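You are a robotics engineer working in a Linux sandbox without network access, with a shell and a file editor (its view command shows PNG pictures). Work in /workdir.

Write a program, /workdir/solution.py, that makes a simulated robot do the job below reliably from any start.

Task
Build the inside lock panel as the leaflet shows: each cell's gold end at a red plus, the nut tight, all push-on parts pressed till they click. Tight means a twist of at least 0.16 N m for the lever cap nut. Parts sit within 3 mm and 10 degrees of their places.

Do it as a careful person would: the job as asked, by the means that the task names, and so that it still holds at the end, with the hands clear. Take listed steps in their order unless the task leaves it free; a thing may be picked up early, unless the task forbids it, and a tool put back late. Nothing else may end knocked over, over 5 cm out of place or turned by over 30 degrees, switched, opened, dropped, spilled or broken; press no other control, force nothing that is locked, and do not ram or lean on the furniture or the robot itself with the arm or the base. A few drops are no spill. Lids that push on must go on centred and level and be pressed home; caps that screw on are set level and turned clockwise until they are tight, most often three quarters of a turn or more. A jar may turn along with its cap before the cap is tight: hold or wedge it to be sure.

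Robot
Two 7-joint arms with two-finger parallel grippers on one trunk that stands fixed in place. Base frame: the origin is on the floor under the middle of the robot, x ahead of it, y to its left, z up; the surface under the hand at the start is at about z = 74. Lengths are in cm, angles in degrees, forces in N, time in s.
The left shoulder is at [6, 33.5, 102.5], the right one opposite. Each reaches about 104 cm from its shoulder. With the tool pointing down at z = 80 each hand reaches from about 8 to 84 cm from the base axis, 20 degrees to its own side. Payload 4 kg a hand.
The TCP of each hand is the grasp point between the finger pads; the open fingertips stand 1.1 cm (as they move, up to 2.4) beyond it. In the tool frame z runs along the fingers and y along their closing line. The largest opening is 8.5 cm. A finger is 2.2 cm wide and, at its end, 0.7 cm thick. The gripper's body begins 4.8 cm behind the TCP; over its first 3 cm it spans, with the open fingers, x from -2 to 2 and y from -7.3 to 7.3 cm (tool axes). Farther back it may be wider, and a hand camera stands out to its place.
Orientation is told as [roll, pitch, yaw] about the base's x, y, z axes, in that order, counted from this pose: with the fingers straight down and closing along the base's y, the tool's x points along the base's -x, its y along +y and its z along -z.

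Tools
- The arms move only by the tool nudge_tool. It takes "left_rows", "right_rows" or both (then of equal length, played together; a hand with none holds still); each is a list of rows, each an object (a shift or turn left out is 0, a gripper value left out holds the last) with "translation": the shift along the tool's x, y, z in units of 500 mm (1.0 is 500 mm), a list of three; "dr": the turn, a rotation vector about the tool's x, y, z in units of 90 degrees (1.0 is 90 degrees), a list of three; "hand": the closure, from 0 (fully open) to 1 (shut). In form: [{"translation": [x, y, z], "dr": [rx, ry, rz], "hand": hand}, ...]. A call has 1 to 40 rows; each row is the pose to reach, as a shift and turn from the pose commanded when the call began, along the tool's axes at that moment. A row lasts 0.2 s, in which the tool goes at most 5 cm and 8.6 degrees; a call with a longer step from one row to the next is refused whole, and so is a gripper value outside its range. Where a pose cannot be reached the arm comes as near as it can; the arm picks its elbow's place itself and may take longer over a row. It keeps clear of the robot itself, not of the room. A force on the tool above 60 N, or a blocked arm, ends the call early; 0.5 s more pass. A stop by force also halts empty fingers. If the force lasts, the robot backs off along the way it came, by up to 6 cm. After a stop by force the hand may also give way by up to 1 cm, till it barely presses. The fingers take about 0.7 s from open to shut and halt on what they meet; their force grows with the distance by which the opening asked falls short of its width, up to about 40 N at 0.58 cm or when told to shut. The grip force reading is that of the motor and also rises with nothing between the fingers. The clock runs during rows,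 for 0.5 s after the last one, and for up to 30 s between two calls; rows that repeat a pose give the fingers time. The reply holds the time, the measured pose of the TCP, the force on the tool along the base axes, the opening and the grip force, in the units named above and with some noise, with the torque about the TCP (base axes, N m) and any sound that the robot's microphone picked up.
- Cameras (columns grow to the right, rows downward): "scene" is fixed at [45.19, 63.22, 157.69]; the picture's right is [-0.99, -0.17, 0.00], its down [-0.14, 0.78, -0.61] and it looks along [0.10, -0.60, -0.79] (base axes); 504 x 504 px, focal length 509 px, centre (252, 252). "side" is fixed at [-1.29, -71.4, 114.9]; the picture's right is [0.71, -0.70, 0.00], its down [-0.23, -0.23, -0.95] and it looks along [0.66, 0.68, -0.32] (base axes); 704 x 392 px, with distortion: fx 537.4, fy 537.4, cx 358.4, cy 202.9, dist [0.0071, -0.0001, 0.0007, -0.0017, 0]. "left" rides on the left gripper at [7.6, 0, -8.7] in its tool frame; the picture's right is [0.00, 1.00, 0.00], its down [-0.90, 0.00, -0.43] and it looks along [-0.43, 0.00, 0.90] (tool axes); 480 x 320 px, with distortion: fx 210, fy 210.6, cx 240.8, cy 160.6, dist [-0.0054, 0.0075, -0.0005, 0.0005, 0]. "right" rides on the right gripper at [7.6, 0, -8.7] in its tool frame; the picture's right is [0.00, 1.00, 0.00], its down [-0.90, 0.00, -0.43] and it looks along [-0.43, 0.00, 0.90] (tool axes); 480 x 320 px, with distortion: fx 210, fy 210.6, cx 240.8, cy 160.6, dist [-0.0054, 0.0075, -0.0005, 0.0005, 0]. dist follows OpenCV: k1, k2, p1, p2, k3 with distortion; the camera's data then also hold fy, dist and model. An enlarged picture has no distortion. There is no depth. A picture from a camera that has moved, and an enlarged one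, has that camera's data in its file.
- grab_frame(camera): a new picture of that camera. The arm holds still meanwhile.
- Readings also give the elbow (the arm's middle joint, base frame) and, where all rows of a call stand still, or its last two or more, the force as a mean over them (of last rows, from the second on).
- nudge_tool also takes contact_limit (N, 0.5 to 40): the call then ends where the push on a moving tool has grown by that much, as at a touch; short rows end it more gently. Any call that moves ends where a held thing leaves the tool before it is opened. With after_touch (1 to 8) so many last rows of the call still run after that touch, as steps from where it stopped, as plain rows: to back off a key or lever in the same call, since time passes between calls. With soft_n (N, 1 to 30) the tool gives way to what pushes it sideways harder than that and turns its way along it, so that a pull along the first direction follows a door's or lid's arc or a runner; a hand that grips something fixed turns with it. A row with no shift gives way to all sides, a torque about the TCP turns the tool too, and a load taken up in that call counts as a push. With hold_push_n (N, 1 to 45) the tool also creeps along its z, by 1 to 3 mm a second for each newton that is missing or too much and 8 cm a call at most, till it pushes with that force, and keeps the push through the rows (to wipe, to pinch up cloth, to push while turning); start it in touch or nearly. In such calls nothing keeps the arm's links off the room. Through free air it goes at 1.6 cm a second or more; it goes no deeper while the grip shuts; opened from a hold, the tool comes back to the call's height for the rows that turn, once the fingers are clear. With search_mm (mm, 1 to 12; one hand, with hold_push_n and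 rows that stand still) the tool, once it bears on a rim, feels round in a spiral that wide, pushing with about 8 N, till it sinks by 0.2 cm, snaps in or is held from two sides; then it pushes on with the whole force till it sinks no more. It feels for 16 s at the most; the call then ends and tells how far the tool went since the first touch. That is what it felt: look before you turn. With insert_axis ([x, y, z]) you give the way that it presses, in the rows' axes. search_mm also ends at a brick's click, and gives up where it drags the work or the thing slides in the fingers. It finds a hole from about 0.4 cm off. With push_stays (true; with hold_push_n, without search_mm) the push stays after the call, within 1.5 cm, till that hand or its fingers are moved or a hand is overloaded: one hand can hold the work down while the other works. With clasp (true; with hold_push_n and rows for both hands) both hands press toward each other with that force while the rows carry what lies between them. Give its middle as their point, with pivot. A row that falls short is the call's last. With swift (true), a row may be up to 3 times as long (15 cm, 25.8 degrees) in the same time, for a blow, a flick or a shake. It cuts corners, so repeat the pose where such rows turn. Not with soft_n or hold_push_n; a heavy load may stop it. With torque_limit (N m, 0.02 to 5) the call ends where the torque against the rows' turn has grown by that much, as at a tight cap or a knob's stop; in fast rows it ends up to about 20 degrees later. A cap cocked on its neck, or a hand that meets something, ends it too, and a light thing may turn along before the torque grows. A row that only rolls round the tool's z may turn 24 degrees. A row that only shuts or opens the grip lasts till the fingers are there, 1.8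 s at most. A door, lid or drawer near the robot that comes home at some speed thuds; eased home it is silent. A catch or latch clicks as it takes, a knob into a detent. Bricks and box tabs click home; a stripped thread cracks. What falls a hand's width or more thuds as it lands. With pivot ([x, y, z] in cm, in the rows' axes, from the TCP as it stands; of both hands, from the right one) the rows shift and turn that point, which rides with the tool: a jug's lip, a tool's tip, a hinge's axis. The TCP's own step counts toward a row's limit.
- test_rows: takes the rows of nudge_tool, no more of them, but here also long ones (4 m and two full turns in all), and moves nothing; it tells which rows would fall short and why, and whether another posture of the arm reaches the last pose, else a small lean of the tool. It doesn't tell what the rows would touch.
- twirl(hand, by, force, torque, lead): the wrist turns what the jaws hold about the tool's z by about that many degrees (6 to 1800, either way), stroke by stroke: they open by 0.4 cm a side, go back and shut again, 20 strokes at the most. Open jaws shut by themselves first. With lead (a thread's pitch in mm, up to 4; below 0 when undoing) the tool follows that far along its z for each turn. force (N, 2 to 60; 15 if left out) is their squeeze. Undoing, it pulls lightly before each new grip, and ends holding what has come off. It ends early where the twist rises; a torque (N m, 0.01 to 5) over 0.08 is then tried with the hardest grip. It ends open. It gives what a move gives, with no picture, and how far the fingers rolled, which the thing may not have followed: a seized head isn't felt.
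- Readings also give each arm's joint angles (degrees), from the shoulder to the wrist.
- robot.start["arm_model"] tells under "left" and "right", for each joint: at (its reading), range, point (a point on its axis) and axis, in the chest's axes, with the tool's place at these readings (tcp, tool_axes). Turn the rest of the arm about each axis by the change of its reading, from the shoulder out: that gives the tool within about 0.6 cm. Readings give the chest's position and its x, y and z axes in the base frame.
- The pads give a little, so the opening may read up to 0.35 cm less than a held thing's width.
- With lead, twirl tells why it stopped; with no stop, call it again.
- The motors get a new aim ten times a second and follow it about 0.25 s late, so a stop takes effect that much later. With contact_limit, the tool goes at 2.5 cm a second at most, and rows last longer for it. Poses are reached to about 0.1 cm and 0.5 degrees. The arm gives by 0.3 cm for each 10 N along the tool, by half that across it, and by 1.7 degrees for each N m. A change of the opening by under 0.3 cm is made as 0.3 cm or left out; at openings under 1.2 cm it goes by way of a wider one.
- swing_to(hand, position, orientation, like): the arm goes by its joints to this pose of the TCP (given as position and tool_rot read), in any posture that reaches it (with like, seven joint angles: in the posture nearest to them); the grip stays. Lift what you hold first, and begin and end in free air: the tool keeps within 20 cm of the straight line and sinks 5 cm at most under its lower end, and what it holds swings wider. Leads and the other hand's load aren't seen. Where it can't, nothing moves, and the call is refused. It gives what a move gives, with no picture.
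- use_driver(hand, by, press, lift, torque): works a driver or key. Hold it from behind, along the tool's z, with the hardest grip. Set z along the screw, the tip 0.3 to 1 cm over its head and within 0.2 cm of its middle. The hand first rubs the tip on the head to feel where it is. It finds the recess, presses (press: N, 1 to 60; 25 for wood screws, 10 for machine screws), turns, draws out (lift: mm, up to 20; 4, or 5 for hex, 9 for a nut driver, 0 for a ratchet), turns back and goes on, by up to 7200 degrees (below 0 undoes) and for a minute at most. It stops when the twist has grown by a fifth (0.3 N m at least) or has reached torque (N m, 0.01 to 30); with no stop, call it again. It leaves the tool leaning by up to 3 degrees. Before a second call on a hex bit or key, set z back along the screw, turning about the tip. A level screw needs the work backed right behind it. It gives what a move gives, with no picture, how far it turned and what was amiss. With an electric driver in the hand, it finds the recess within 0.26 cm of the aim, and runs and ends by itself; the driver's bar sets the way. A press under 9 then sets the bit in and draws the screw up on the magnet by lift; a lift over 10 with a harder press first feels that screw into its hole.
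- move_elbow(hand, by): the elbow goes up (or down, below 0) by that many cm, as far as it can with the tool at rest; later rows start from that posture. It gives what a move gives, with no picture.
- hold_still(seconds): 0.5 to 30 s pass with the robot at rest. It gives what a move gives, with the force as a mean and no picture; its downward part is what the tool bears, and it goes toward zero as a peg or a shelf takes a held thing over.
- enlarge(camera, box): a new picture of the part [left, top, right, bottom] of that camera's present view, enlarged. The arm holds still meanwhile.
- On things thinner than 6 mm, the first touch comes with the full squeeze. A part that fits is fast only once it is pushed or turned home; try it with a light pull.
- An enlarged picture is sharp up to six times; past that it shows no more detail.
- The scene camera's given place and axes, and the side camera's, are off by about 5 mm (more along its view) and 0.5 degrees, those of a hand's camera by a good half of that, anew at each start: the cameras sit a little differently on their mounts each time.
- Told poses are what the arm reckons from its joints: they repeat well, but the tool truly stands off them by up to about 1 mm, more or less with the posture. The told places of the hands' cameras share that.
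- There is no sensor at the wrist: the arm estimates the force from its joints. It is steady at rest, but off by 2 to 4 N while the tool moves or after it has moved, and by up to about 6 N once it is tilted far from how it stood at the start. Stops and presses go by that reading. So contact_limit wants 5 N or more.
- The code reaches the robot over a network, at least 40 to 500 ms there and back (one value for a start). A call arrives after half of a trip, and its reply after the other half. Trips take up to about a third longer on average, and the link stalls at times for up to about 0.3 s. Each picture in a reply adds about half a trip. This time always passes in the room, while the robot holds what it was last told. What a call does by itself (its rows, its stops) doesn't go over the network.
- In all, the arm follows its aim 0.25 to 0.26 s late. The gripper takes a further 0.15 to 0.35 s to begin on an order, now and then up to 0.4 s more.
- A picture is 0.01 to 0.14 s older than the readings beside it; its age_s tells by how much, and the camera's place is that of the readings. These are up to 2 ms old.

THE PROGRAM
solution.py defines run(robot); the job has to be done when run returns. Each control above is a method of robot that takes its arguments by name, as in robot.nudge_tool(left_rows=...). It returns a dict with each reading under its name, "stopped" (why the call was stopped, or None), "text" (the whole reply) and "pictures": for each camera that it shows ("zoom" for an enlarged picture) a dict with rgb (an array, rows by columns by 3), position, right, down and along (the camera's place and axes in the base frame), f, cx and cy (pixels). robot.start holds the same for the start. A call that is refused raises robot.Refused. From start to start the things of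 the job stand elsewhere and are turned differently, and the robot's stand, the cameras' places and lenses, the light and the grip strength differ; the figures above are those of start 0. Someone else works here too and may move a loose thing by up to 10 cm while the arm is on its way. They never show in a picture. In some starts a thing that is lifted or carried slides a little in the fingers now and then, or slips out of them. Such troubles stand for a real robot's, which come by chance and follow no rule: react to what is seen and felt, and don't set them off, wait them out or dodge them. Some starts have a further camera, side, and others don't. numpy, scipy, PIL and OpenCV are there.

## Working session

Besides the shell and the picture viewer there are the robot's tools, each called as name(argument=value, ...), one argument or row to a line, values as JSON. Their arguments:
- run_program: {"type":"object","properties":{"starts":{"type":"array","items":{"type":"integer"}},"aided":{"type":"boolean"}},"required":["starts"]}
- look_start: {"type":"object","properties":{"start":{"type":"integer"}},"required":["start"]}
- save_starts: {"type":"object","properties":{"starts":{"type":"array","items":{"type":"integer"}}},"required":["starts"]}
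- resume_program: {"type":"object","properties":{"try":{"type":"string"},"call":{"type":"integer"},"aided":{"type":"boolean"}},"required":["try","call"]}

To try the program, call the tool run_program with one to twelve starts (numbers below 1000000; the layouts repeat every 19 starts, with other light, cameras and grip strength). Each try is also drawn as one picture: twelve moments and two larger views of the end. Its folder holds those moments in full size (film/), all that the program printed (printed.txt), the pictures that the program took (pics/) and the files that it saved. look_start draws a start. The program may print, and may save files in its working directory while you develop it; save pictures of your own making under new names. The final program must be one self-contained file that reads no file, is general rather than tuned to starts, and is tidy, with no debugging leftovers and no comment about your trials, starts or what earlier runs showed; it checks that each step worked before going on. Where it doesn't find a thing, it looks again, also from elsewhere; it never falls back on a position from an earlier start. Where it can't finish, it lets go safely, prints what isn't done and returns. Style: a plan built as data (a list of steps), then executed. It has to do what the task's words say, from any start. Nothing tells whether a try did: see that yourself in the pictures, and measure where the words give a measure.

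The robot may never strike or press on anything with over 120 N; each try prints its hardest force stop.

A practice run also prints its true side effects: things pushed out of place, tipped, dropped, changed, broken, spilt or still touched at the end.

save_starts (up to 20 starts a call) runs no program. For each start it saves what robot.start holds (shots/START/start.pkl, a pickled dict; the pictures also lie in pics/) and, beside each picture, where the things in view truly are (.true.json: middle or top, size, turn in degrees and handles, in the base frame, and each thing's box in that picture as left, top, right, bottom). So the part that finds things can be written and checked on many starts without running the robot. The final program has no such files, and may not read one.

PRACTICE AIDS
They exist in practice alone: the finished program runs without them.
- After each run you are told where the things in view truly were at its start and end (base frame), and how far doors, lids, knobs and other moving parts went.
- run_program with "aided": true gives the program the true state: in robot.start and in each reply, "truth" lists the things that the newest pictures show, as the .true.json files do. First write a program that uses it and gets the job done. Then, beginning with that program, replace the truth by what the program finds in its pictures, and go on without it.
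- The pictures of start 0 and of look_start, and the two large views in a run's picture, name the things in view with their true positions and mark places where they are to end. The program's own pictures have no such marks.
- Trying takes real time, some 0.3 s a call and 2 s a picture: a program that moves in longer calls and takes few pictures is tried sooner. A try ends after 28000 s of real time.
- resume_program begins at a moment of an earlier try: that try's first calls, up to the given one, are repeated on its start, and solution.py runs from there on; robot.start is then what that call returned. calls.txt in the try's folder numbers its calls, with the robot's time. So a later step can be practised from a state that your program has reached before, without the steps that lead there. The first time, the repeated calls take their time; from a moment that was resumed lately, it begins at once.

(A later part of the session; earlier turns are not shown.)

```bash
cd /workdir && cat src/c_fit.py src/d_arm.py
```

```text
# ---------------------------------------------------------------- fitting shapes to pictures

class View:
    """An undistorted picture with its camera, and the boxes (pose, low, high) that hide things in it."""

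    def __init__(self, picture, mount, blockers=(), offset=0.0):
        axes = np.stack([picture["right"], picture["down"], picture["along"]], 1)
        self.told = shift(*np.add(picture["position"], offset))
        self.told[:3, :3] = Rotation.from_matrix(axes).as_matrix()
        self.pose = self.told @ mount
        self.f = picture["f"]
        self.centre = np.array([picture["cx"], picture["cy"]]) - 0.5
        self.rgb = np.ascontiguousarray(picture["rgb"]).astype(np.float32)
        self.soft = cv2.GaussianBlur(self.rgb, (0, 0), 0.9)
        self.blockers = list(blockers)

    @cached_property
    def table_colour(self):
        """The colour of the light blue table top in this picture."""
        pixels = self.rgb[::4, ::4].reshape(-1, 3) + 1.0
        red, green, blue = np.log(pixels).T
        plain = (green > np.log(50)) & (blue - green < 0.4) & (blue - green > -0.1) & (green - red < 0.55)
        if plain.sum() < 50:
            return np.median(pixels, axis=0)
        blueness = (blue - red)[plain]
        return np.median(pixels[plain][blueness > np.percentile(blueness, 88) - 0.12], axis=0)

    @property
    def eye(self):
        return self.pose[:3, 3]

    def project(self, points, pose=None):
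        local = apply(inverse(self.pose if pose is None else pose), points)
        return self.centre + self.f * local[..., :2] / np.maximum(local[..., 2:], 1e-3)

    def scale(self, point):
        """Pixels for each cm at this point."""
        return self.f / max(apply(inverse(self.pose), point)[2], 1e-3)

    def colours(self, uv):
        uv = np.asarray(uv, np.float32)
        return cv2.remap(self.soft, uv[..., 0], uv[..., 1], cv2.INTER_LINEAR, borderMode=cv2.BORDER_REPLICATE)

    def shows(self, points, border=3):
        uv = self.project(points)
        seen = np.all((uv >= border) & (uv < np.array(self.rgb.shape[1::-1]) - border - 1), axis=-1)
        for T, low, high in self.blockers:
            eye = apply(inverse(T), self.eye)
            ray = apply(inverse(T), points) - eye
            ray[np.abs(ray) < 1e-9] = 1e-9
            a, b = (np.asarray(low) - eye) / ray, (np.asarray(high) - eye) / ray
            enter, leave = np.minimum(a, b).max(-1), np.maximum(a, b).min(-1)
            seen &= (enter > leave) | (enter > 1.0) | (leave < 0.0)
        return seen


def along_loop(loop, step):
    """Evenly spaced points on a closed polygon, and its direction at them."""
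    edges = np.roll(loop, -1, 0) - loop
    lengths = np.linalg.norm(edges, axis=1) + 1e-9
    ends = np.cumsum(lengths)
    n = max(8, int(ends[-1] / step))
    s = (np.arange(n) + 0.5) * ends[-1] / n
    i = np.searchsorted(ends, s)
    directions = edges[i] / lengths[i, None]
    return loop[i] + directions * (s - ends[i] + lengths[i])[:, None], directions


def edges_of(shape, T, view):
    """The shape's visible edge points: in its own frame, in the picture, and their normals there."""
    step = 5.0 / view.scale(T[:3, 3])
    eye = apply(inverse(T), view.eye)
    hulls, samples = [], []
    for solid in shape.solids:
        uv = view.project(apply(T, solid)).astype(np.float32)
        order = cv2.convexHull(uv, returnPoints=False).ravel()
        hulls.append(uv[order])
        samples.append(along_loop(solid[order], step))
    for i, (points, directions) in enumerate(samples):
        uv = view.project(apply(T, points))
        outer = np.ones(len(points), bool)
        for hull in hulls[:i] + hulls[i + 1:]:
            side = np.roll(hull, -1, 0) - hull
            to = uv[:, None] - hull
            outer &= np.any(side[:, 0] * to[..., 1] - side[:, 1] * to[..., 0] < 0, axis=1)
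        samples[i] = points[outer], directions[outer]
    for mark in shape.marks:
        if angle(np.cross(mark, np.roll(mark, -1, 0)).sum(0), eye - mark[0]) < 80:
            samples.append(along_loop(mark, step))
    points = np.vstack([np.zeros((0, 3))] + [p for p, _ in samples])
    directions = np.vstack([np.zeros((0, 3))] + [d for _, d in samples])
    seen = view.shows(apply(T, points))
    points, directions = points[seen], directions[seen]
    uv = view.project(apply(T, points))
    tangent = view.project(apply(T, points + 0.01 * directions)) - uv
    tangent /= np.linalg.norm(tangent, axis=1, keepdims=True) + 1e-12
    return points, uv, tangent[:, ::-1] * (1, -1)


def match_edges(shape, T, view, reach):
    """For each edge point, the picture's best edge within `reach` pixels along the normal."""
    points, uv, normals = edges_of(shape, T, view)
    if not len(points):
        return points, uv, normals, np.zeros(0), np.zeros(0)
    s = np.arange(-reach - 1.5, reach + 1.6, 0.5)
    profile = view.colours(uv[:, None] + s[:, None] * normals[:, None])
    slope = np.linalg.norm(profile[:, 4:] - profile[:, :-4], axis=2) / 2
    s = s[2:-2]
    peak = (slope[:, 1:-1] >= slope[:, :-2]) & (slope[:, 1:-1] > slope[:, 2:])
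    worth = peak * np.sqrt(slope[:, 1:-1]) * np.exp(-0.5 * (s[1:-1] / (0.8 * reach)) ** 2)
    i, rows = worth.argmax(1) + 1, np.arange(len(points))
    before, top, after = slope[rows, i - 1], slope[rows, i], slope[rows, i + 1]
    offset = s[i] + 0.25 * np.clip((before - after) / np.minimum(before - 2 * top + after, -1e-6), -1, 1)
    weight = peak[rows, i - 1] * np.clip((top - 2.5) / 8.0, 0.0, 1.0)
    return points, uv + offset[:, None] * normals, normals, weight, offset


def confirmed(shape, T, views):
    """For each visible edge point of the shape, whether its picture has an edge there."""
    good = []
    for view in views:
        *_, weight, offset = match_edges(shape, T, view, 3.0)
        good.append((weight > 0.2) & (np.abs(offset) < max(1.2, 0.03 * view.scale(T[:3, 3]))))
    return np.concatenate(good)


def agreement(shape, T, views):
    good = confirmed(shape, T, views)
    return float(good.sum() / max(len(good), 25))


def adjust(shape, views, arrange, spread, seeds=None):
    """The values v, each near 0 within its spread, for which the poses arrange(v, view) fit the pictures best."""
    spread = np.asarray(spread, float)
    free, v = np.flatnonzero(spread), np.zeros(len(spread))
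    for round_, reach in enumerate((6, 6, 4, 3, 2.5, 2.5)):
        normal_matrix = np.diag(1.0 / spread[free] ** 2)
        gradient = -v[free] / spread[free] ** 2
        for i, view in enumerate(views):
            now = arrange(v, view)
            near = seeds[i] if seeds and round_ == 0 else now
            points, found, normals, weight, offset = match_edges(shape, near, view, reach)
            base = view.project(apply(now, points))
            moved = [view.project(apply(arrange(v + 0.01 * np.eye(len(v))[k], view), points)) for k in free]
            J = np.stack([((m - base) * normals).sum(1) / 0.01 for m in moved], 1)
            weight = weight / (1.0 + (offset / (0.45 * reach)) ** 2) ** 2 / 4.0
            normal_matrix += J.T @ (J * weight[:, None])
            gradient += J.T @ (weight * ((found - base) * normals).sum(1))
        v[free] += np.linalg.solve(normal_matrix, gradient)
    return v


def refine(shape, T, views, spread, frame=None, seeds=None):
    """Fit the pose to the pictures' edges. `spread` is the doubt in the six freedoms of `frame`."""
    frame = shift(*T[:3, 3]) if frame is None else frame
    local = inverse(frame) @ T
    return frame @ twist(adjust(shape, views, lambda v, _: frame @ twist(v) @ local, spread, seeds)) @ local


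def calibrate(shape, T, views):
    """From views of a fixed thing: its pose, how the camera sits off its told place, and how well each view agrees.

    A single view may mislead, so every three views make a proposal, and the one that most views confirm is refined.
    """
    def arrange(v, view):
        return view.pose @ inverse(view.told @ twist(v[6:])) @ T @ twist(v[:6])

    def fit(seeded):
        some, seeds = zip(*seeded)
        return adjust(shape, some, arrange, (1, 1, 1, 0.1, 0.1, 2) + (0.4,) * 6, seeds)

    def shares(v):
        return [agreement(shape, arrange(v, view), [view]) for view in views]

    guesses = [shift(z=z) @ about(T[:3, 3], turn(Z, yaw)) @ T for z in (-0.8, 0, 0.8) for yaw in (-2, 0, 2)]
    seeded = [(view, search(shape, guesses, view, 1.5)[0]) for view in views]
    v = max(map(fit, itertools.combinations(seeded, 3)), key=lambda v: sum(shares(v)))
    v = fit((view, arrange(v, view)) for view in views)
    return T @ twist(v[:6]), twist(v[6:]), shares(v)


def edge_maps(view, shrink):
    """Edge strength for twelve directions, in a shrunken picture."""
    small = cv2.resize(view.soft, None, fx=1 / shrink, fy=1 / shrink, interpolation=cv2.INTER_AREA)
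    gx, gy = cv2.Sobel(small, -1, 1, 0) / 8, cv2.Sobel(small, -1, 0, 1) / 8
    size = np.sqrt((gx ** 2 + gy ** 2).sum(2)) + 1e-6
    maps = []
    for a in (np.arange(12) * np.pi / 12).tolist():
        across = np.linalg.norm(gx * math.cos(a) + gy * math.sin(a), axis=2)
        maps.append((across / size) ** 6 * size / (size + 10.0))
    return np.array(maps)


def direction_bins(normals):
    return np.round(np.arctan2(normals[:, 1], normals[:, 0]) * 12 / np.pi).astype(int) % 12


def slid_sum(maps, uv, reach):
    """The sum of each map at its spot, for all shifts of the spots by up to reach = (columns, rows)."""
    size = 2 * np.asarray(reach) + 1
    total = np.zeros(size[::-1], np.float32)
    for values, corner in zip(maps, np.round(uv).astype(int) - reach):
        low, high = np.maximum(corner, 0), np.minimum(corner + size, values.shape[::-1])
        if np.all(high > low):
            (a, b), (c, d) = low - corner, high - corner
            total[b:d, a:c] += values[low[1]:high[1], low[0]:high[0]]
    return total


def search(shape, guesses, view, span, axes=(X, Y)):
    """Slide each guess by up to `span` along two axes; the poses, best first."""
    maps = edge_maps(view, 2)
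    r = int(np.ceil(span * view.scale(guesses[0][:3, 3]) / 2))
    results = []
    for T in guesses:
        points, uv, normals = edges_of(shape, T, view)
        if len(points) < 8:
            results.append((0.0, T))
            continue
        score = slid_sum([maps[b] for b in direction_bins(normals)], uv / 2 - 0.25, (r, r))
        row, col = np.unravel_index(score.argmax(), score.shape)
        middle = apply(T, points.mean(0))
        J = np.stack([view.project(middle + a * 0.1) - view.project(middle) for a in axes], 1) / 0.1
        step = np.linalg.solve(J, 2 * np.array([col - r, row - r])) @ np.array(axes)
        results.append((score.max() / (len(points) + 20), shift(*step) @ T))
    return [T for _, T in sorted(results, key=lambda result: -result[0])]

# ---------------------------------------------------------------- the arms

DOWN = turn(Y, 180)
EYE = np.array([7.6, 0.0, -8.7])
CAMERA = shift(*EYE) @ turn(Y, -25.5) @ turn(Z, 90)
SIGHT = turn(Y, -10)[:3, 2]
FULL_OPENING = 8.5


def tip_length(opening):
    """How far the fingertips stand beyond the TCP."""
    return float(np.interp(opening, (0, 1.5, 3, 4.5, 6, 7.25, 8.5), (2.39, 2.41, 2.34, 2.16, 1.88, 1.54, 1.09)))


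def finger_boxes(opening):
    """Boxes (low, high) in the tool frame that enclose the fingers and their links."""
    tip, gap = tip_length(opening), opening / 2
    right = [((-1.15, gap - 0.03, tip - 3.9), (1.15, gap + 0.8, tip + 0.05)),
             ((-0.85, gap + 0.6, tip - 3.9), (0.85, gap + 1.55, tip - 0.5)),
             ((-2.0, min(gap, 2.0), -9.0), (2.0, 7.3, tip - 3.6))]
    return right + [((lo[0], -hi[1], lo[2]), (hi[0], -lo[1], hi[2])) for lo, hi in right]


def hand_points(opening):
    """Points in the tool frame that fill the fingers, the camera and the wrist."""
    boxes = finger_boxes(opening) + [((2, -3, -14), (10.5, 3, -6.7)), ((-4.5, -4.5, -27), (4.5, 4.5, -9))]
    return np.vstack([lattice(low, high, min(np.subtract(high, low).min(), 4.5) / 1.5) for low, high in boxes])


def tool_pose(position, yaw, lean=(0.0, 0.0, 0.0)):
    return shift(*position) @ turn(lean, 1.0) @ turn(Z, yaw) @ DOWN


class Link:
    """The robot, and its newest readings."""

    def __init__(self, robot):
        self.robot, self.readings, self.clicked = robot, robot.start, False

    def call(self, control, **arguments):
        try:
            reply = getattr(self.robot, control)(**arguments)
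        except self.robot.Refused as refusal:
            raise Trouble(f"{control} was refused: {refusal}") from None
        if "time_s" in reply:
            self.readings = reply
        heard = " ".join(line for line in reply["text"].splitlines() if line.startswith("heard"))
        self.clicked |= "snap" in heard or "click" in heard
        return reply


class Arm:
    def __init__(self, link, name):
        self.link, self.name = link, name
        self.side = 1 if name == "left" else -1
        start = link.robot.start
        model = start["arm_model"][name]
        shoulder, elbow, wrist = (np.array(model["point"][i]) for i in (1, 3, 5))
        self.shoulder = np.array(start["chest position"]) + shoulder @ np.array(start["chest axes"])
        self.upper, self.fore = np.linalg.norm(elbow - shoulder), np.linalg.norm(wrist - elbow)
        self.hand = np.linalg.norm(model["tcp"] - wrist)
        self.rest = tool_pose((32, self.side * 52, 104), self.side * 110)
        self.mount, self.offset = np.eye(4), np.zeros(3)
        self.load = None

    def reading(self, what):
        return self.link.readings[f"{self.name}_{what}"]

    @property
    def pose(self):
        roll, pitch, yaw = self.reading("tool_rot")
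        return shift(*self.offset + self.reading("position")) @ turn(Z, yaw) @ turn(Y, pitch) @ turn(X, roll) @ DOWN

    @property
    def yaw(self):
        return heading((self.pose @ DOWN)[:3, 0])

    @property
    def opening(self):
        return self.reading("grip_width")

    def posture(self, T):
        """The spare reach at this pose, and the joint angles that take it with the elbow up."""
        z = T[:3, 2]
        line = T[:3, 3] - self.hand * z - self.shoulder
        span = np.linalg.norm(line)
        line /= span
        up = Z - line[2] * line
        ahead = min((span ** 2 + self.upper ** 2 - self.fore ** 2) / (2 * span), self.upper)
        upper = ahead * line + np.sqrt(self.upper ** 2 - ahead ** 2) * up / np.linalg.norm(up)
        fore = (span * line - upper) / self.fore
        hinge = np.array([-line[1], line[0], 0.0]) / np.hypot(line[0], line[1])
        lift = heading((upper[2], np.cross(Z, upper) @ hinge))
        swivel = heading((z @ np.cross(hinge, fore), z @ hinge))
        joints = (-self.side * heading(line), lift, 0.0, angle(upper, fore),
                  self.side * swivel, angle(fore, z), -self.side * heading(fore @ T[:3, :3]))
        return min(self.upper + self.fore - span, span - 27.0), joints

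    def arc(self, start, goal):
        """Poses on the way that the joints take from one pose to another."""
        for base, lift, _, elbow, swivel, bend, roll in np.linspace(self.posture(start)[1], self.posture(goal)[1], 25):
            yield (shift(*self.shoulder) @ turn(Z, -self.side * base) @ turn(Y, lift) @ shift(z=self.upper)
                   @ turn(Y, elbow) @ shift(z=self.fore) @ turn(Z, self.side * swivel) @ turn(Y, bend)
                   @ turn(Z, 180 + self.side * roll) @ shift(z=self.hand))

    def ease(self, T):
        """How well the arm can take this pose: above 0 it can, and 1 is at ease."""
        spare, (*_, swivel, bend, roll) = self.posture(T)
        off_trunk = apply(T, -self.hand * Z)[0] - 20.0
        return min((spare - 1.0) / 5.0, off_trunk / 6.0, (111.0 - bend) / 12.0, (bend - 15.0) / 15.0,
                   (160.0 - max(abs(swivel), abs(roll))) / 30.0, (30.0 + self.side * T[1, 3]) / 12.0, 1.0)

    def raised(self, T, height):
        """The pose lifted to at least this height, and drawn in where that is out of reach."""
        T = shift(z=max(0.0, height - T[2, 3])) @ T
        while self.posture(T)[0] < 0.8 and np.linalg.norm((T[:3, 3] - self.shoulder)[:2]) > 50:
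            T = shift(*0.3 * np.cross(self.outward(T[:3, 3]), Z)) @ T
        return T

    def outward(self, point):
        """The axis about which the tool leans to point away from the shoulder."""
        return turn(Z, heading(point - self.shoulder) - 90)[:3, 0]

    def viewpoints(self, target, span, yaws, lean=(0.0, 0.0, 0.0)):
        """Poses within reach from which the camera sees the target `span` away, the most upright first."""
        for extra in (0, 8, 16, 24, 32):
            for yaw in yaws:
                T = tool_pose((0, 0, 0), yaw, lean + extra * self.outward(target))
                T = shift(*(target - apply(T, EYE + span * SIGHT))) @ T
                if self.ease(T) > 0.15:
                    yield T

    def line(self, goal, step):
        """Poses on the straight way to the goal."""
        start = self.pose
        swing = rotvec(inverse(start) @ goal)
        n = max(1, int(np.ceil(max(distance(start, goal) / step, np.linalg.norm(swing) / 7.0))))
        return [shift(*t * (goal - start)[:3, 3]) @ start @ turn(swing, t) for t in np.arange(1, n + 1) / n]

    def rows(self, poses):
        steps = [inverse(self.pose) @ T for T in poses]
        return [{"translation": (S[:3, 3] / 50).tolist(), "dr": (rotvec(S) / 90).tolist()} for S in steps]

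    def nudge(self, rows, **options):
        return self.link.call("nudge_tool", **{f"{self.name}_rows": rows}, **options)

    def move(self, goal, step=3.5, **options):
        """Go straight to the goal; tells why the move was stopped, or None."""
        poses = self.line(goal, max(step, distance(self.pose, goal) / 38))
        return self.nudge(self.rows(poses + poses[-1:]), **options)["stopped"]

    def settle(self, goal):
        """Take up what is left of the way to the goal."""
        for _ in range(3):
            if distance(self.pose, goal) < 0.03 and turn_between(self.pose, goal) < 0.3:
                return
            if self.move(goal):
                raise Trouble("the hand was stopped on its way")

    def push(self, force, **options):
        return self.nudge([{}] * 6, hold_push_n=force, **options)

    def swing(self, goal, splits=2):
        """Go to the goal by the joints, in halves where the robot finds the whole way too curved."""
        orientation = Rotation.from_matrix((goal @ DOWN)[:3, :3]).as_euler("xyz", degrees=True)
        try:
            return self.link.call("swing_to", hand=self.name, position=(goal[:3, 3] - self.offset).tolist(),
                                  orientation=orientation.tolist(),
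                                  like=list(map(float, self.posture(goal)[1])))["stopped"]
        except Trouble:
            if not splits:
                raise
        way = list(self.arc(self.pose, goal))
        return self.swing(way[len(way) // 2], splits - 1) or self.swing(goal, splits - 1)

    def grip(self, opening):
        self.nudge([{"hand": float(np.clip(1 - opening / FULL_OPENING, 0, 1))}] * 2)

    def picture(self, box):
        picture = self.link.call("enlarge", camera=self.name, box=[int(v) for v in box])["pictures"]["zoom"]
        return View(picture, self.mount, [(self.pose, *b) for b in finger_boxes(self.opening)], self.offset)

    def look(self, points, margin=0.8):
        """An enlarged picture that shows these points with a margin round them."""
        full = self.link.robot.start["pictures"][self.name]
        local = apply(inverse(self.pose @ CAMERA), np.atleast_2d(points))
        uv = np.array([full["cx"], full["cy"]]) + full["f"] * local[:, :2] / np.maximum(local[:, 2:], 1.0)
        frame = np.array(full["rgb"].shape[1::-1], float)
        need = np.ptp(uv, axis=0) + 2 * margin * full["f"] / max(local[:, 2].min(), 1.0)
        size = frame * np.clip((need / frame).max(), 1 / 6, 1)
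        corner = np.clip((uv.min(0) + uv.max(0) - size) / 2, 0, frame - size)
        return self.picture(np.round([*corner, *(corner + size)]))
```

```bash
cd /workdir && cat src/e_chart.py src/f_route.py
```

```text
# ---------------------------------------------------------------- the table from above

# Log ratios (red to green, blue to green) of each colour, once the table's own colour is divided out.
HUES = {"green": (-0.7, -0.7), "orange": (0.7, -1.05), "gold": (0.5, -0.95), "brown": (0.65, -0.5),
        "red": (1.2, -0.25), "blue": (-0.22, 0.5)}
TABLE_TINT = np.exp((-0.16, 0.0, 0.11))
CHART_HEIGHT = 0.7


def likeness(colour, relative):
    """How far colours relative to the table's are the named one, from 0 to 1; "other" is all that is not table."""
    red, green, blue = np.moveaxis(np.log((relative + 0.04) / 1.04), -1, 0)
    if colour == "dark":
        return np.clip((-0.15 - blue) / 0.5, 0, 1)
    if colour == "table":
        return 1 - likeness("other", relative)
    if colour == "other":
        off = np.maximum(np.hypot(red - green, blue - green) / 0.2, np.maximum(red / 0.45, -green / 1.1))
        return np.clip(3 * off - 1.3, 0, 1)
    a, b = np.array(HUES[colour]) / np.dot(HUES[colour], HUES[colour])
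    along, across = a * (red - green) + b * (blue - green), a * (blue - green) - b * (red - green)
    return np.clip((along - 1.5 * np.abs(across) - 0.2) / 0.3, 0, 1)


def colours_agree(kind, T, view):
    """The least share of any colour's probes that show it."""
    shares = [1.0]
    for colour, points in kind.probes.items():
        points = apply(T, points)
        points = points[view.shows(points)]
        if len(points):
            seen = view.colours(view.project(points)[None])
            seen[..., 0] *= np.where(seen[..., 0] > 250, 1.3, 1.0)  # An overexposed red is brighter than it reads.
            shares.append(likeness(colour, seen / (TABLE_TINT * view.table_colour[1])).mean())
    return min(shares)


def measure(kind, T, view, span=0.8):
    """The pose of a thing that lies near T, and how well the picture confirms it."""
    middle = apply(T, kind.shape.middle)
    yaws = np.arange(-4, 5) * 10 / kind.shape.size if kind.period else [0]
    T = search(kind.shape, [about(middle, turn(Z, yaw)) @ T for yaw in yaws], view, span)[0]
    T = refine(kind.shape, T, [view], (0.3, 0.3, 0, 0, 0, 4 if kind.period else 0))
    return T, agreement(kind.shape, T, [view]) * (colours_agree(kind, T, view) > 0.3)


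def recognise(kind, view, spot):
    """The best pose for a thing of this kind near a spot on the table, and how well the picture confirms it."""
    guesses = search(kind.shape, [shift(*spot) @ T for T in kind.looks()], view, 2.0)
    return max((measure(kind, T, view) for T in guesses[:6]), key=lambda result: result[1])


def triangulate(kind, T, views):
    """From two views, the pose of a thing that may lie on or against another, and how well they confirm it."""
    middle = apply(T, kind.shape.middle)
    fits = [[measure(kind, about(middle, turn(Z, yaw)) @ T, view) for view in views] for yaw in (0, 180)]
    seeds, _ = zip(*max(fits, key=lambda fit: sum(share for _, share in fit)))
    spin = 4 if kind.period else 0
    level = refine(kind.shape, seeds[0], views, (0.3, 0.3, 0, 0, 0, spin), seeds=seeds)
    frame = shift(*middle) @ turn(Z, heading(seeds[0][:3, 0]))
    free = refine(kind.shape, seeds[0], views, (0.5, 0.5, 0.6, 0, 8 * (kind is CELL), spin), frame, seeds)
    rise = apply(free, kind.shape.middle)[2] - middle[2]
    gain = agreement(kind.shape, free, views) - agreement(kind.shape, level, views)
    least_rise, least_gain = (0.17, 0.0) if kind is CELL else (0.35, 0.25)
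    T = free if rise > least_rise and gain > least_gain else level
    return T, min(measure(kind, T, view)[1] for view in views)


def locate(kind, spot, eye, views, table):
    """The pose of a thing that may lean, seen at a spot from an eye, and how well two more views confirm it."""
    shape, (first, second) = kind.shape, views

    def credit(T):
        return table.bears(shape, T) * math.prod(0.2 + colours_agree(kind, T, view) for view in views)

    def deepen(T):
        T, _ = measure(kind, T, first, 0.3)
        sight = first.eye - apply(T, shape.middle)
        depths = [shift(*sight * rise / sight[2]) @ T for rise in np.arange(-2.5, 2.6, 0.12)]
        T = max(depths, key=lambda T: agreement(shape, T, [second]) * credit(T))
        for _ in range(2):
            T = refine(shape, T, views, (0.5, 0.5, 0.6, 10, 10, 6 if kind.period else 0),
                       shift(*apply(T, shape.middle)))
        return T

    places = [shift(*spot + rise * (eye - spot) / (eye - spot)[2]) for rise in (-2, -0.7, 0.6, 2)]
    options = []
    for slope in (0, *kind.leans):
        leans = [turn(turn(Z, yaw)[:3, 0], slope) for yaw in range(0, 360 if slope else 1, 60 if slope < 40 else 40)]
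        guesses = [place @ lean @ T for place in places for lean in leans for T in kind.looks(None)]
        poses = map(deepen, search(shape, guesses, first, 0.6 if kind is CELL else 2.0)[:16])
        options += [((0.85 if slope else 1.0) * credit(T) * evidence(kind, T, views), T) for T in poses]
    _, T = max(options, key=lambda option: option[0])
    return T, (credit(T) > 0.2) * agreement(shape, T, views)


def evidence(kind, T, views):
    """How much the pictures speak for a thing of this kind in this pose, to set against other kinds."""
    return sum(float(np.sum(confirmed(kind.shape, measure(kind, T, view)[0], [view]) - 0.35)) for view in views)


def likeliest(found, views, part):
    """Of several kinds with their poses, the one that the pictures speak for, the part upright in case of doubt."""
    return max(found, key=lambda option: evidence(*option, views) + 5 * (option[0] is part), default=None)


def disc(radius):
    return cv2.getStructuringElement(cv2.MORPH_ELLIPSE, (2 * round(radius) + 1,) * 2)


class Chart:
    """A plan view round a frame on the table, in colours relative to the table's own."""

    def __init__(self, frame, half_size, scale):
        self.frame, self.scale = frame, scale
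        self.half = np.array(half_size) * scale
        self.x, self.y = np.meshgrid(np.arange(-self.half[0], self.half[0] + 1) / scale,
                                     np.arange(self.half[1], -self.half[1] - 1, -1) / scale)
        self.colour = np.ones(self.x.shape + (3,), np.float32)
        self.slant = np.full(self.x.shape, np.inf)

    def view(self):
        x, y, z = self.frame[:3, :3].T
        return View(dict(position=self.frame[:3, 3] + 1000 * z, right=x, down=-y, along=-z, f=1000 * self.scale,
                         cx=self.half[0] + 0.5, cy=self.half[1] + 0.5, rgb=160 * np.minimum(self.colour, 2)), np.eye(4))

    def pixels(self, points):
        return self.half + apply(inverse(self.frame), points)[..., :2] * (self.scale, -self.scale)

    def at(self, values, points):
        col, row = np.clip(np.round(self.pixels(points)).astype(int), 0, 2 * self.half).T
        return values[row, col]

    def near(self, point, radius):
        x, y, _ = apply(inverse(self.frame), point)
        return np.hypot(self.x - x, self.y - y) < radius

    def footprint(self, shape, T, margin):
        mask = np.zeros(self.x.shape, np.uint8)
        for solid in shape.solids or shape.marks:
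            cv2.fillConvexPoly(mask, cv2.convexHull(np.round(self.pixels(apply(T, solid))).astype(np.int32)), 1)
        return cv2.dilate(mask, disc(margin * self.scale)) > 0

    def add(self, view, fresh=False):
        """Draw in what this view shows more from above than earlier ones; a fresh one prevails anyhow."""
        points = apply(self.frame, np.stack([self.x, self.y, np.full_like(self.x, CHART_HEIGHT)], -1))
        slant = np.linalg.norm((points - view.eye)[..., :2], axis=-1) / (view.eye[2] - points[..., 2])
        use = (slant < np.maximum(self.slant, 0.6 * fresh)) & (slant < 1.3)
        use[use] = view.shows(points[use])
        colours = view.colours(view.project(points)) / view.table_colour
        self.colour[use], self.slant[use] = self.unshaded(colours, use)[use], slant[use]

    def unshaded(self, colours, use):
        """The colours, with the slow changes of the bare table's colour taken out."""
        bare = (use & (likeness("other", colours) < 1)).astype(np.float32)[..., None]
        shade, share = (cv2.blur(v, (8 * self.scale + 1,) * 2) + 0.03 for v in (colours * bare, bare.repeat(3, 2)))
        return colours * share / shade

    def largest_patch(self, marked, size):
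        """The middle of the place of this size where most is marked, or None if hardly anything is."""
        marked = cv2.morphologyEx(marked.astype(np.float32), cv2.MORPH_OPEN, np.ones((3, 3)))
        area = cv2.filter2D(marked, -1, disc(0.6 * size * self.scale).astype(np.float32), borderType=cv2.BORDER_CONSTANT)
        if area.max() < 0.8 * self.scale ** 2:
            return None
        spot = np.unravel_index(area.argmax(), area.shape)
        patch = (marked > 0) & (np.hypot(self.x - self.x[spot], self.y - self.y[spot]) < 0.8 * size)
        return apply(self.frame, (self.x[patch].mean(), self.y[patch].mean(), CHART_HEIGHT))

    def best_match(self, kind, likely):
        """The score and the pose of the best match for a thing of this kind, with each place weighted as likely."""
        view = self.view()
        edges = [cv2.GaussianBlur(m, (0, 0), 0.8) for m in edge_maps(view, 1)]
        clues = {colour: cv2.blur(likeness(colour, self.colour).astype(np.float32), (3, 3)) for colour in kind.probes}
        poses = [self.frame @ T for T in kind.looks()]
        best, which = np.zeros(self.x.shape, np.float32), np.zeros(self.x.shape, int)
        for i, T in enumerate(poses):
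            _, uv, normals = edges_of(kind.shape, T, view)
            score = slid_sum([edges[b] for b in direction_bins(normals)], uv, self.half) / len(uv)
            for colour, points in kind.probes.items():
                score *= 0.1 + slid_sum([clues[colour]] * len(points), view.project(apply(T, points)),
                                        self.half) / len(points)
            which[score > best] = i
            best = np.maximum(best, score)
        best *= likely
        spot = np.unravel_index(best.argmax(), best.shape)
        return best[spot], shift(*self.frame[:3, :3] @ (self.x[spot], self.y[spot], 0.0)) @ poses[which[spot]]


class Overview(Chart):
    """The chart of the top of the panel."""

    def __init__(self, panel):
        super().__init__(panel @ shift(z=3.5 - CHART_HEIGHT), (6, 19), 8)

    def unshaded(self, colours, use):
        return colours

    def newcomer(self, earlier, size):
        """The middle of a thing of this size that an earlier overview doesn't show, or None."""
        old, new = (np.log(cv2.blur(chart.colour, (3, 3)) + 0.15) for chart in (earlier, self))
        changed = np.maximum(new - cv2.dilate(old, disc(2)), cv2.erode(old, disc(2)) - new).max(2) > 0.15
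        changed &= (self.slant < np.inf) & (earlier.slant < np.inf)
        changed &= (likeness("other", self.colour) > 0.5) | (np.abs(self.x) < 3.5)
        return self.largest_patch(changed, size)


class Table(Chart):
    """The chart round the panel, and how high things stand on it."""

    def __init__(self, panel):
        super().__init__(shift(*panel[:3, 3]), (32, 66), 8)
        self.level = panel[2, 3]
        self.fixed = np.zeros(self.x.shape, np.float32)
        for low, high in PANEL_BLOCKS:
            self.fixed[self.footprint(Shape([lattice(low, high, 50)]), panel, 0)] = high[2]
        self.relief = np.zeros(self.x.shape, np.float32)
        for face in PANEL_RELIEF:
            self.build_up(Shape(marks=[face]), panel)
        self.open = self.fixed == 0
        self.heights, self.blockers = self.fixed, []
        self.raise_walls(0.0)
        self.take_stock()

    def take_stock(self):
        """Begin a search: all that shows is known to lie there, and no place has been looked at in vain."""
        beside_walls = cv2.dilate((self.heights > 9).astype(np.uint8), disc(2.5 * self.scale)) > 0
        self.others, self.hope = self.things() | beside_walls, self.open.astype(np.float32)

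    def build_up(self, shape, T):
        """Add a thing to the relief of the panel as it stands now."""
        top = apply(T, shape.corners)[:, 2].max() - self.level
        self.relief = np.maximum(self.relief, top * self.footprint(shape, T, 0))

    def enter(self, shape, T):
        """Add a fitted part, which may stand out over the table and hide some of it."""
        self.build_up(shape, T)
        self.raise_walls(self.relief)
        self.blockers.append((T, *np.add(shape.box, [[-0.3], [0.3]])))

    def raise_walls(self, tall):
        self.heights = np.maximum(self.heights, tall)
        self.headroom = cv2.dilate(np.maximum(self.heights, LOOSE_HEIGHT), disc(2 * self.scale)) + 1.5

    def things(self):
        """Where the colour is not the table's, or an edge shows."""
        light = np.log(self.colour.mean(2) + 0.04)
        return (likeness("other", self.colour) > 0.5) | (cv2.morphologyEx(light, cv2.MORPH_GRADIENT, disc(1)) > 0.12)

    def new_things(self):
        return self.things() & self.open & ~self.others

    def news(self):
        """How much shows round each place that is not one of the other things known to lie there."""
        return cv2.blur(self.new_things().astype(np.float32), (self.scale + 3,) * 2)

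    def find_borders(self):
        """Tell the wide stretches that are not table: the floor in front, and the tall things at the back."""
        things = (self.things() & (self.fixed == 0)).astype(np.uint8)
        wide = cv2.morphologyEx(cv2.morphologyEx(things, cv2.MORPH_CLOSE, disc(3)),
                                cv2.MORPH_OPEN, disc(4.5 * self.scale))
        front = self.x[0, (things.mean(0) > 0.45) & (self.x[0] < -10)].max(initial=-22)
        self.open = (wide == 0) & (self.fixed == 0) & (np.abs(self.y) < 63) & (self.x > front) & (self.x < 28)
        wide |= cv2.dilate(wide, disc(2 * self.scale)) & things
        back = cv2.dilate(wide * ((self.x > 12) & (np.abs(self.y) < 62)) | (self.x > 28), disc(0.6 * self.scale))
        self.raise_walls(np.minimum(3.0 * cv2.distanceTransform(back, cv2.DIST_L2, 5) / self.scale, 27))

    def on_panel(self, kind, T):
        return bool(self.at(self.fixed, apply(T, kind.shape.middle)))

    def bears(self, shape, T):
        """Whether a thing in this pose could rest on the panel or the table, neither sunk in nor floating."""
        corners = apply(T, shape.corners)
        heights, under = corners[:, 2] - self.level, self.at(self.relief, np.vstack([corners, corners.mean(0)]))
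        return np.mean(heights < under[:-1] - 0.7) < 0.15 and heights.min() < under.max() + 1.3

    def erase(self, kind, T):
        self.colour[self.footprint(kind.shape, T, 0.5)] = 1.0

    def clears(self, points, poses):
        """Whether these points of a hand pass well over everything in each of the poses."""
        points = np.vstack([apply(T, points) for T in poses])
        return bool(np.all(points[:, 2] - self.level > self.at(self.headroom, points)))

    def room(self, bare):
        return cv2.distanceTransform(bare.astype(np.uint8), cv2.DIST_L2, 5) / self.scale

    def free_spots(self, radius):
        """A few places near the panel with this much bare table round them."""
        room = self.room(self.open & ~self.things())
        worth = np.where(room > radius, 4 * np.minimum(room, radius + 5) - np.hypot(self.x + 8, self.y), -np.inf)
        spots = []
        while len(spots) < 7 and worth.max() > -np.inf:
            spot = np.unravel_index(worth.argmax(), worth.shape)
            spots.append(self.frame @ shift(self.x[spot], self.y[spot]))
            worth[self.near(spots[-1][:3, 3], 9)] = -np.inf
        return spots


# ---------------------------------------------------------------- choosing holds

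STOP_COST, ROUGH_COST = 2.0, 8.0


@dataclass(eq=False)
class Hold:
    """A way to hold a part: the tool's pose in the part's frame, the width held, and whether it can be fitted so.

    In a rough hold the fingers only get round the part, and may shift it as they close.
    """
    tool: np.ndarray
    width: float
    fits: bool
    rough: bool = False

    def __post_init__(self):
        self.tool = self.tool @ DOWN @ shift(z=-tip_length(self.width))
        self.opening = min(self.width + 1.1, FULL_OPENING)
        self.points = np.vstack([hand_points(self.opening), lattice((-1.1, 0, 0), (1.1, 0, tip_length(self.width)), 3)])


@dataclass(eq=False)
class Load:
    """A part in a hand, with its pose in the tool frame, and whether it is held fast by its seat too."""
    kind: Kind
    hold: Hold
    pose: np.ndarray
    fast: bool = False


def holds_of(kind):
    holds = []
    if kind.grip:
        width, tips, across = kind.grip
        holds = [Hold(shift(z=tips) @ turn(Z, across + flip), width, True) for flip in (0, 180)]
    # Tilted fingers reach farther, and can roll a part over. They take a low part with their lower corner.
    tilts, corner = (0, 15, 25, 35), 0.7
    if len(kind.rests) > 1 or kind.tipped is not None:
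        tilts, corner = (0, 15, 35, 55), 0.0 if kind.shape.size > 3 else 0.4
    for rest, sides in kind.rests:
        for (across, width, *aside), flip, tilt in itertools.product(sides, (0, 180),
                                                                     np.union1d(tilts, np.negative(tilts))):
            tips = turn(Z, across) @ shift(*aside) @ shift(z=0.2 + (1.1 - corner) * abs(math.sin(math.radians(tilt))))
            tool = tips @ turn(Z, flip) @ turn(Y, tilt) @ shift(x=-corner * np.sign(tilt))
            holds.append(Hold(inverse(rest) @ tool, width, False))
    return holds


def rough_holds(shape, T):
    """Holds from above, with the fingers turned every way, for a thing that lies in the pose T."""
    for yaw, tilt in itertools.product(range(0, 360, 15), (-20, 0, 20)):
        corners = apply(turn(Z, -yaw) @ T, shape.corners)
        low, high = corners.min(0), corners.max(0)
        x, y, z = (low + high) / 2
        tips = turn(Z, yaw) @ shift(x, y, max(z - 0.5, low[2] + 0.25 + abs(tilt) / 55)) @ turn(Y, tilt)
        if high[1] - low[1] < FULL_OPENING - 1.1:
            yield Hold(inverse(T) @ tips, high[1] - low[1], False, True)


class Route:
    """Chooses the arm and the hold for a part, and where to set it down if no hold takes it straight to its seat."""

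    def __init__(self, table, arms, kind, T, failed):
        self.table, self.kind, self.start, self.failed = table, kind, T, failed
        self.arms, self.options = arms, list(itertools.product(arms, holds_of(kind)))
        top = apply(T, kind.shape.corners)[:, 2].max() - table.level
        others = table.things() & table.open & ~table.footprint(kind.shape, T, max(0.55, 0.3 * top))
        self.crowding = np.clip(1 - table.room(~others) / 0.8, 0, 1)

    def reach_cost(self, arm, T):
        tilt = angle(T[:3, 2], -Z)
        ease = min(arm.ease(T), arm.ease(shift(z=8) @ T)) if tilt < 62 else 0
        if ease <= 0:
            return np.inf
        tries = sum(a is arm and distance(T, P) < 12 and turn_between(T, P) < 20 for a, P in self.failed)
        return 2 * (1 - ease) ** 2 + tilt / 50 + abs(arm.posture(T)[1][6]) / 600 + 1.5 * tries

    def cost(self, arm, hold, T):
        cost = self.reach_cost(arm, T @ hold.tool)
        if cost == np.inf:
            return cost
        points = apply(T @ hold.tool, hold.points)
        height = points[:, 2] - self.table.level
        ground = self.table.heights
        if self.table.on_panel(self.kind, T):
            ground, cost = self.table.relief, cost + angle((T @ hold.tool)[:3, 2], -Z) / 10
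        depth = (self.table.at(ground, points) - height).max()
        if height.min() < -0.05 or depth > 1.5:
            return np.inf
        crowding = self.table.at(self.crowding, points[height < LOOSE_HEIGHT])
        return cost + 10 * max(depth, 0) + 3 * crowding.max(initial=0) + 0.02 * crowding.sum()

    def costs(self, T):
        """For each option, its least cost to take the part at T, and the twin of T that has it."""
        twins = self.kind.twins(T)
        table = np.array([[self.cost(arm, hold, P) + 6 * abs((P @ hold.tool)[2, 1]) for P in twins]
                          for arm, hold in self.options])
        return table.min(1), [twins[i] for i in table.argmin(1)]

    def places(self, margin, poses):
        """These poses, at each of a few free spots on the table."""
        return [spot @ T for spot in self.table.free_spots(self.kind.shape.size / 2 + margin) for T in poses]

    def last_leg(self, arm, hold, seat, ends):
        """The cost of ending with this hold, and where: at the seat, or, if fallen, tipped over at one of the ends."""
        if self.kind.tipped is None:
            return self.reach_cost(arm, seat @ hold.tool) if hold.fits else np.inf, seat
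        drop = max(0.0, 0.1 - apply(self.kind.tipped @ hold.tool, hold.points)[:, 2].min())
        ends = [shift(z=drop) @ T for T in ends if drop < 0.6]
        return min(((self.cost(arm, hold, T) + 2 * drop, T) for T in ends),
                   key=lambda end: end[0], default=(np.inf, None))

    def first_leg(self, seat):
        """The arm, the hold, the part's pose for that hold, where to take it, and whether this leg is the last."""
        here, twins = self.costs(self.start)
        ends = [] if self.kind.tipped is None else self.places(
            3, [turn(Z, yaw) @ self.kind.tipped for yaw in range(0, 360, 30)])
        final, ends = zip(*(self.last_leg(arm, hold, seat, ends) for arm, hold in self.options))
        value, targets = np.array(final), ends
        if (here + final).min() > here.min() + STOP_COST:
            stops = [self.costs(T) for T in self.places(2, self.kind.ways_to_lie(30))]
            there = np.array([costs for costs, _ in stops]).reshape(-1, len(final))
            for _ in range(3 * bool(stops)):
                via = there + (there + value).min(1, keepdims=True) + STOP_COST
                value = np.minimum(final, via.min(0))
                targets = [ends[i] if final[i] <= value[i] else stops[k][1][i] for i, k in enumerate(via.argmin(0))]
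        best = int((here + value).argmin())
        if here[best] > ROUGH_COST or value[best] == np.inf:
            options = list(itertools.product(self.arms, rough_holds(self.kind.shape, self.start)))
            costs = [self.cost(arm, hold, self.start) + 0.3 * hold.width + ROUGH_COST for arm, hold in options]
            if min(costs, default=np.inf) < here[best] + value[best]:
                return *options[int(np.argmin(costs))], self.start, None, False
        if here[best] + value[best] == np.inf:
            raise Trouble(f"no hand can take the {self.kind.name} where it lies")
        return *self.options[best], twins[best], targets[best], final[best] <= value[best]

    def way_down(self, arm, hold):
        """The best pose in which to leave the held part on the table."""
        poses = self.places(3, self.kind.ways_to_lie(30))
        costs = [self.cost(arm, hold, T) for T in poses]
        if min(costs, default=np.inf) == np.inf:
            raise Trouble(f"there is no room to put the {self.kind.name} down")
        return poses[int(np.argmin(costs))]
```

```bash
cd /workdir && sed -n 1,260p src/g_work.py
```

```text
# ---------------------------------------------------------------- moving about and finding things

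def yaws_from(first):
    return sorted(range(0, 360, 30), key=lambda yaw: abs(wrap(yaw - first)))


class Bench:
    """The arms, and what they have seen of the table."""

    def __init__(self, robot):
        self.link = Link(robot)
        self.arms = [Arm(self.link, "right"), Arm(self.link, "left")]
        self.panel = self.shell = shift(54, 0, TABLE_HEIGHT)
        self.table = Table(self.panel)
        self.polarity, self.aim, self.noted = [], None, None

    def travel(self, arm, goal):
        """Go to the goal by the lowest way that clears everything, with the other arm out of the way."""
        self.aim = arm, goal
        for other in self.arms:
            if other is not arm and distance(other.pose, other.rest) > 2:
                self.cross(other, other.rest)
        self.cross(arm, goal)

    def cross(self, arm, goal):
        points = hand_points(arm.opening)
        if arm.load:
            points = np.vstack([points, apply(arm.load.pose, lattice(*arm.load.kind.shape.box, 2))])
        for height in self.table.level + np.arange(6, 40, 2):
            start, end = arm.raised(arm.pose, height), arm.raised(goal, height)
            if self.table.clears(points, arm.arc(start, end)):
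                break
        stopped = distance(arm.pose, start) > 0.1 and arm.move(start, 2.5)
        stopped = stopped or arm.swing(end)
        stopped = stopped or distance(end, goal) > 0.1 and arm.move(goal, 2.0, contact_limit=12)
        if stopped:
            raise Trouble(f"the {arm.name} hand was stopped on its way: {stopped}")

    def nearer_arm(self, point):
        return self.arms[bool(point[1] > self.panel[1, 3])]

    def hover(self, arm, target, span, yaws=None, lean=(0.0, 0.0, 0.0)):
        """Bring the arm's camera `span` from the target; False if no pose for that is free and within reach."""
        for T in arm.viewpoints(target, span, yaws or yaws_from(arm.yaw), lean):
            if self.table.clears(hand_points(arm.opening), [T]):
                self.travel(arm, T)
                return True
        return False

    def read_polarity(self, panel, view):
        """On which side of each slot its red plus is."""
        chart = Chart(panel @ shift(y=np.mean(SLOTS), z=SIGN_Z - CHART_HEIGHT), (3, 5), 12)
        chart.add(view)
        _, _, sizes, middles = cv2.connectedComponentsWithStats((likeness("red", chart.colour) > 0.5).astype(np.uint8))
        signs = [(row, col) for (col, row), size in zip(middles[1:], sizes[1:, 4]) if size > 0.2 * chart.scale ** 2]
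        return [1 if col > chart.half[0] else -1 for _, col in sorted(signs, reverse=True)]

    def find_panel(self):
        """Find the board, and by the plus signs which end has the cell bay."""
        chart = Chart(self.panel, (32, 40), 4)
        for arm in self.arms:
            for y in (-18, 2):
                if self.hover(arm, apply(self.panel, (0, arm.side * y, 0)), 44, [arm.side * 90]):
                    chart.add(arm.picture([30, 0, 450, 280]))
            _, board = chart.best_match(BOARD, chart.slant < np.inf)
            for panel in sorted(BOARD.twins(board), key=lambda T: -T[1, 1]):
                self.table = Table(panel)
                bay = apply(panel, (0, BAY, 3))
                if self.hover(arm, bay, 24, [arm.side * yaw for yaw in (90, 75, 105)]):
                    self.polarity = self.read_polarity(panel, arm.look(bay, 7))
                    if len(self.polarity) == len(SLOTS):
                        self.panel = panel
                        return
        raise Trouble("the panel was not found")

    def calibrate(self, arm):
        """Look at the panel from several sides; gives its pose as this arm has it, and sets the camera's mount."""
        for y in (9, 7.5, 10.5):
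            views = []
            for end, yaw, lean in ((-1, 90, 0), (1, 90, 22), (1, 180, 0), (-1, 180, -22), (-1, 270, 0), (1, 270, 22)):
                target = apply(self.panel, (0, end * y, 3))
                yaws = [arm.side * (yaw + k) for k in (0, -15, 15)]
                if self.hover(arm, target, 24, yaws, np.cross(Z, arm.outward(target)) * lean * arm.side):
                    views.append(arm.look(apply(self.panel, rectangle(4, 7, 3, y=end * y)), 0.2))
            if len(views) >= 4:
                panel, mount, shares = calibrate(panel_shape(self.polarity), self.panel, views)
                if sorted(shares)[1] > 0.55:
                    arm.mount = mount
                    return panel
        raise Trouble(f"the {arm.name} camera did not see the panel well enough")

    def draw_in(self, view):
        view.blockers += self.table.blockers
        self.table.add(view, fresh=True)

    def survey(self, arm):
        """Chart this arm's half of the table."""
        for x, y in ((-11, 50), (-11, 30), (-11, 10), (11, 10), (11, 30), (11, 50)):
            if self.hover(arm, apply(self.table.frame, (x, arm.side * y, 0)), 38, [arm.side * 90]):
                self.draw_in(arm.picture([100, 0, 380, 187]))

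    def prepare(self):
        right, left = self.arms
        for arm in self.arms:
            arm.move(arm.raised(arm.pose, TABLE_HEIGHT + 30))
        self.find_panel()
        self.panel = self.shell = self.calibrate(right)
        self.table = Table(self.panel)
        self.survey(right)
        left.offset = (self.panel - self.calibrate(left))[:3, 3]
        self.survey(left)
        self.table.find_borders()

    def look_round(self, point):
        """Chart anew what lies round this point."""
        spot = np.array([point[0], point[1], self.table.level])
        for arm in sorted(self.arms, key=lambda arm: arm is not self.nearer_arm(spot)):
            if self.hover(arm, spot, 34):
                self.draw_in(arm.look(spot, 16))
                return

    def step_aside(self, arm, way):
        """Move the hand for a second view, along this way if it can; tells whether it has."""
        asides = [shift(*step) @ arm.pose for step in (9 * way, -9 * way, 8 * X, -8 * X, 8 * Y, -8 * Y)]
        aside = next((P for P in asides if arm.ease(P) > 0 and self.table.clears(hand_points(arm.opening), [P])), None)
        return aside is not None and not arm.move(aside)

    def examine(self, kinds, spot):
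        """Which of these kinds lies at the spot and in what pose, from two close views; None if none does."""
        arm = self.nearer_arm(spot)
        looked_before = self.table.at(self.table.hope, spot) < 1
        if not self.hover(arm, spot, 24, yaws_from(arm.yaw + 100 * looked_before)):
            return None
        margin = kinds[0].shape.size / 2 + 3.5
        views = [arm.look(spot, margin)]
        self.draw_in(views[0])
        found = [(kind, T) for kind in kinds for T, share in [recognise(kind, views[0], spot)] if share >= kind.sure]
        if not found:
            return None
        kind, T = found[0]
        if self.step_aside(arm, turn(Z, heading(T[:3, 0]) + 90)[:3, 0]):
            views.append(arm.look(apply(T, kind.shape.middle), margin))
            views[1].blockers += self.table.blockers
            found = [(kind, P) for kind, T in found
                     for P, share in [triangulate(kind, T, views)] if share > 0.8 * kind.sure]
        return likeliest(found, views, kinds[0])

    def overview(self, arm):
        """A chart of the top of the panel, which this arm always takes from the same place."""
        chart = Overview(self.panel)
        if self.hover(arm, apply(self.panel, 3.5 * Z), 30, (180, 165, 195, 0)):
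            chart.add(arm.look(apply(self.panel, rectangle(6, 19, 3.5))))
        return chart

    def note_panel(self, arm):
        self.noted = arm, self.overview(arm)

    def study(self, part, arm, spot, eye, yaws=None):
        """How and where a part lies that may lean on something and was seen at a spot from an eye; else None."""
        if not self.hover(arm, spot, 22, yaws):
            return None
        margin = part.shape.size / 2 + 3.5
        views = [arm.look(spot, margin)]
        if not self.step_aside(arm, turn(Z, 45)[:3, 0]):
            return None
        views.append(arm.look(spot, margin))
        found = [(kind, *locate(kind, spot, eye, views, self.table)) for kind in [part] + part.fallen]
        return likeliest([(kind, T) for kind, T, share in found if share > 0.4], views, part)

    def find_on_panel(self, part):
        """Look for the part at the place where the panel has changed since it was last noted."""
        arm, earlier = self.noted
        spot = self.overview(arm).newcomer(earlier, part.shape.size)
        return None if spot is None else self.study(part, arm, spot, apply(arm.pose, EYE), (180, 165, 195, 0))

    def find_askew(self, part):
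        """Look for the part at the place where something has newly turned up on the table."""
        spot = self.table.largest_patch(self.table.new_things(), part.shape.size)
        return None if spot is None else self.study(part, self.nearer_arm(spot), spot + 1.3 * Z, spot + 30 * Z)

    def scan(self, part):
        """How and where a part lies, by close looks at the likeliest few places of the table; None if at none of them.

        Where a thing has newly turned up, it may have fallen over.
        """
        table = self.table
        for _ in range(4):
            news = table.news()
            matches = [(*table.best_match(part, table.hope * (0.6 + news)), part)]
            if news.max() > 0.5:
                matches += [(*table.best_match(kind, table.hope * 1.6 * news), kind) for kind in part.fallen]
            _, T, kind = max(matches, key=lambda match: match[0])
            spot = np.array([*apply(T, kind.shape.middle)[:2], table.level])
            found = self.examine([part] + part.fallen if table.at(news, spot) > 0.5 else [part], spot)
            if found:
                table.others &= ~table.footprint(found[0].shape, found[1], 1.0)
                return found
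            table.hope[table.near(spot, 1.8)] *= 0.2
            self.look_round(spot)
        return None

    def find_on_table(self, part):
        found = self.scan(part)
        if not found:
            for arm in self.arms:
                self.survey(arm)
        return found or self.scan(part)


# ---------------------------------------------------------------- handling parts

NUT_TORQUE = 0.3


class Builder(Bench):
    def __init__(self, robot):
        super().__init__(robot)
        self.fitted, self.busy, self.off_table, self.misses = [], None, False, 0

    def confirm(self, arm, kind, T):
        """The pose of the part under the hand, which must still be there."""
        T, share = measure(kind, T, arm.look(apply(T, kind.shape.corners), 1.2))
        if share < (0.55 if self.table.on_panel(kind, T) else 0.75) * kind.sure:
            raise Trouble(f"the {kind.name} is not where it was seen")
        return T

    def grasp(self, arm, hold, kind, T):
        arm.grip(hold.opening)
        self.travel(arm, shift(z=7) @ T @ hold.tool)
        T = self.confirm(arm, kind, T)
        arm.settle(shift(z=LOOSE_HEIGHT) @ T @ hold.tool)
        arm.move(T @ hold.tool, 0.4, contact_limit=7)
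        T = self.confirm(arm, kind, T)
        if distance(arm.pose, T @ hold.tool) > (0.35 if hold.fits else 0.6):
            raise Trouble(f"the fingers did not get round the {kind.name}")
        arm.grip(0)
        if arm.opening < 0.3 or abs(arm.opening - hold.width) > (hold.width if hold.rough else 0.25):
            raise Trouble(f"the fingers did not close on the {kind.name}")
        seen, meant = inverse(arm.pose) @ T, inverse(hold.tool)
        x, _, z = apply(seen, kind.shape.middle) - apply(meant, kind.shape.middle)
        arm.load = Load(kind, hold, shift(x, 0, z) @ meant)
        self.off_table, self.misses = True, 0
        self.table.erase(kind, T)

    def feel_load(self, arm):
        if abs(arm.opening - arm.load.hold.width) > 0.3:
            raise Trouble(f"the {arm.load.kind.name} has slipped from the fingers")

    def inspect(self, arm):
        """Measure how the part sits in the fingers."""
        self.feel_load(arm)
        load = arm.load
        kind, T = load.kind, arm.pose @ load.pose
        view = arm.look(apply(T, kind.shape.corners), 0.8)
        pads = arm.pose @ shift(z=tip_length(arm.opening) - 0.4)
        seeds = search(kind.shape, [T], view, 0.5, pads[:3, :2].T)
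        T = refine(kind.shape, T, [view], (0.3, 0.3, 0.05, 0.5, 2, 3 if kind.period else 0), pads, seeds)
        if agreement(kind.shape, T, [view]) < 0.7 * kind.sure:
```

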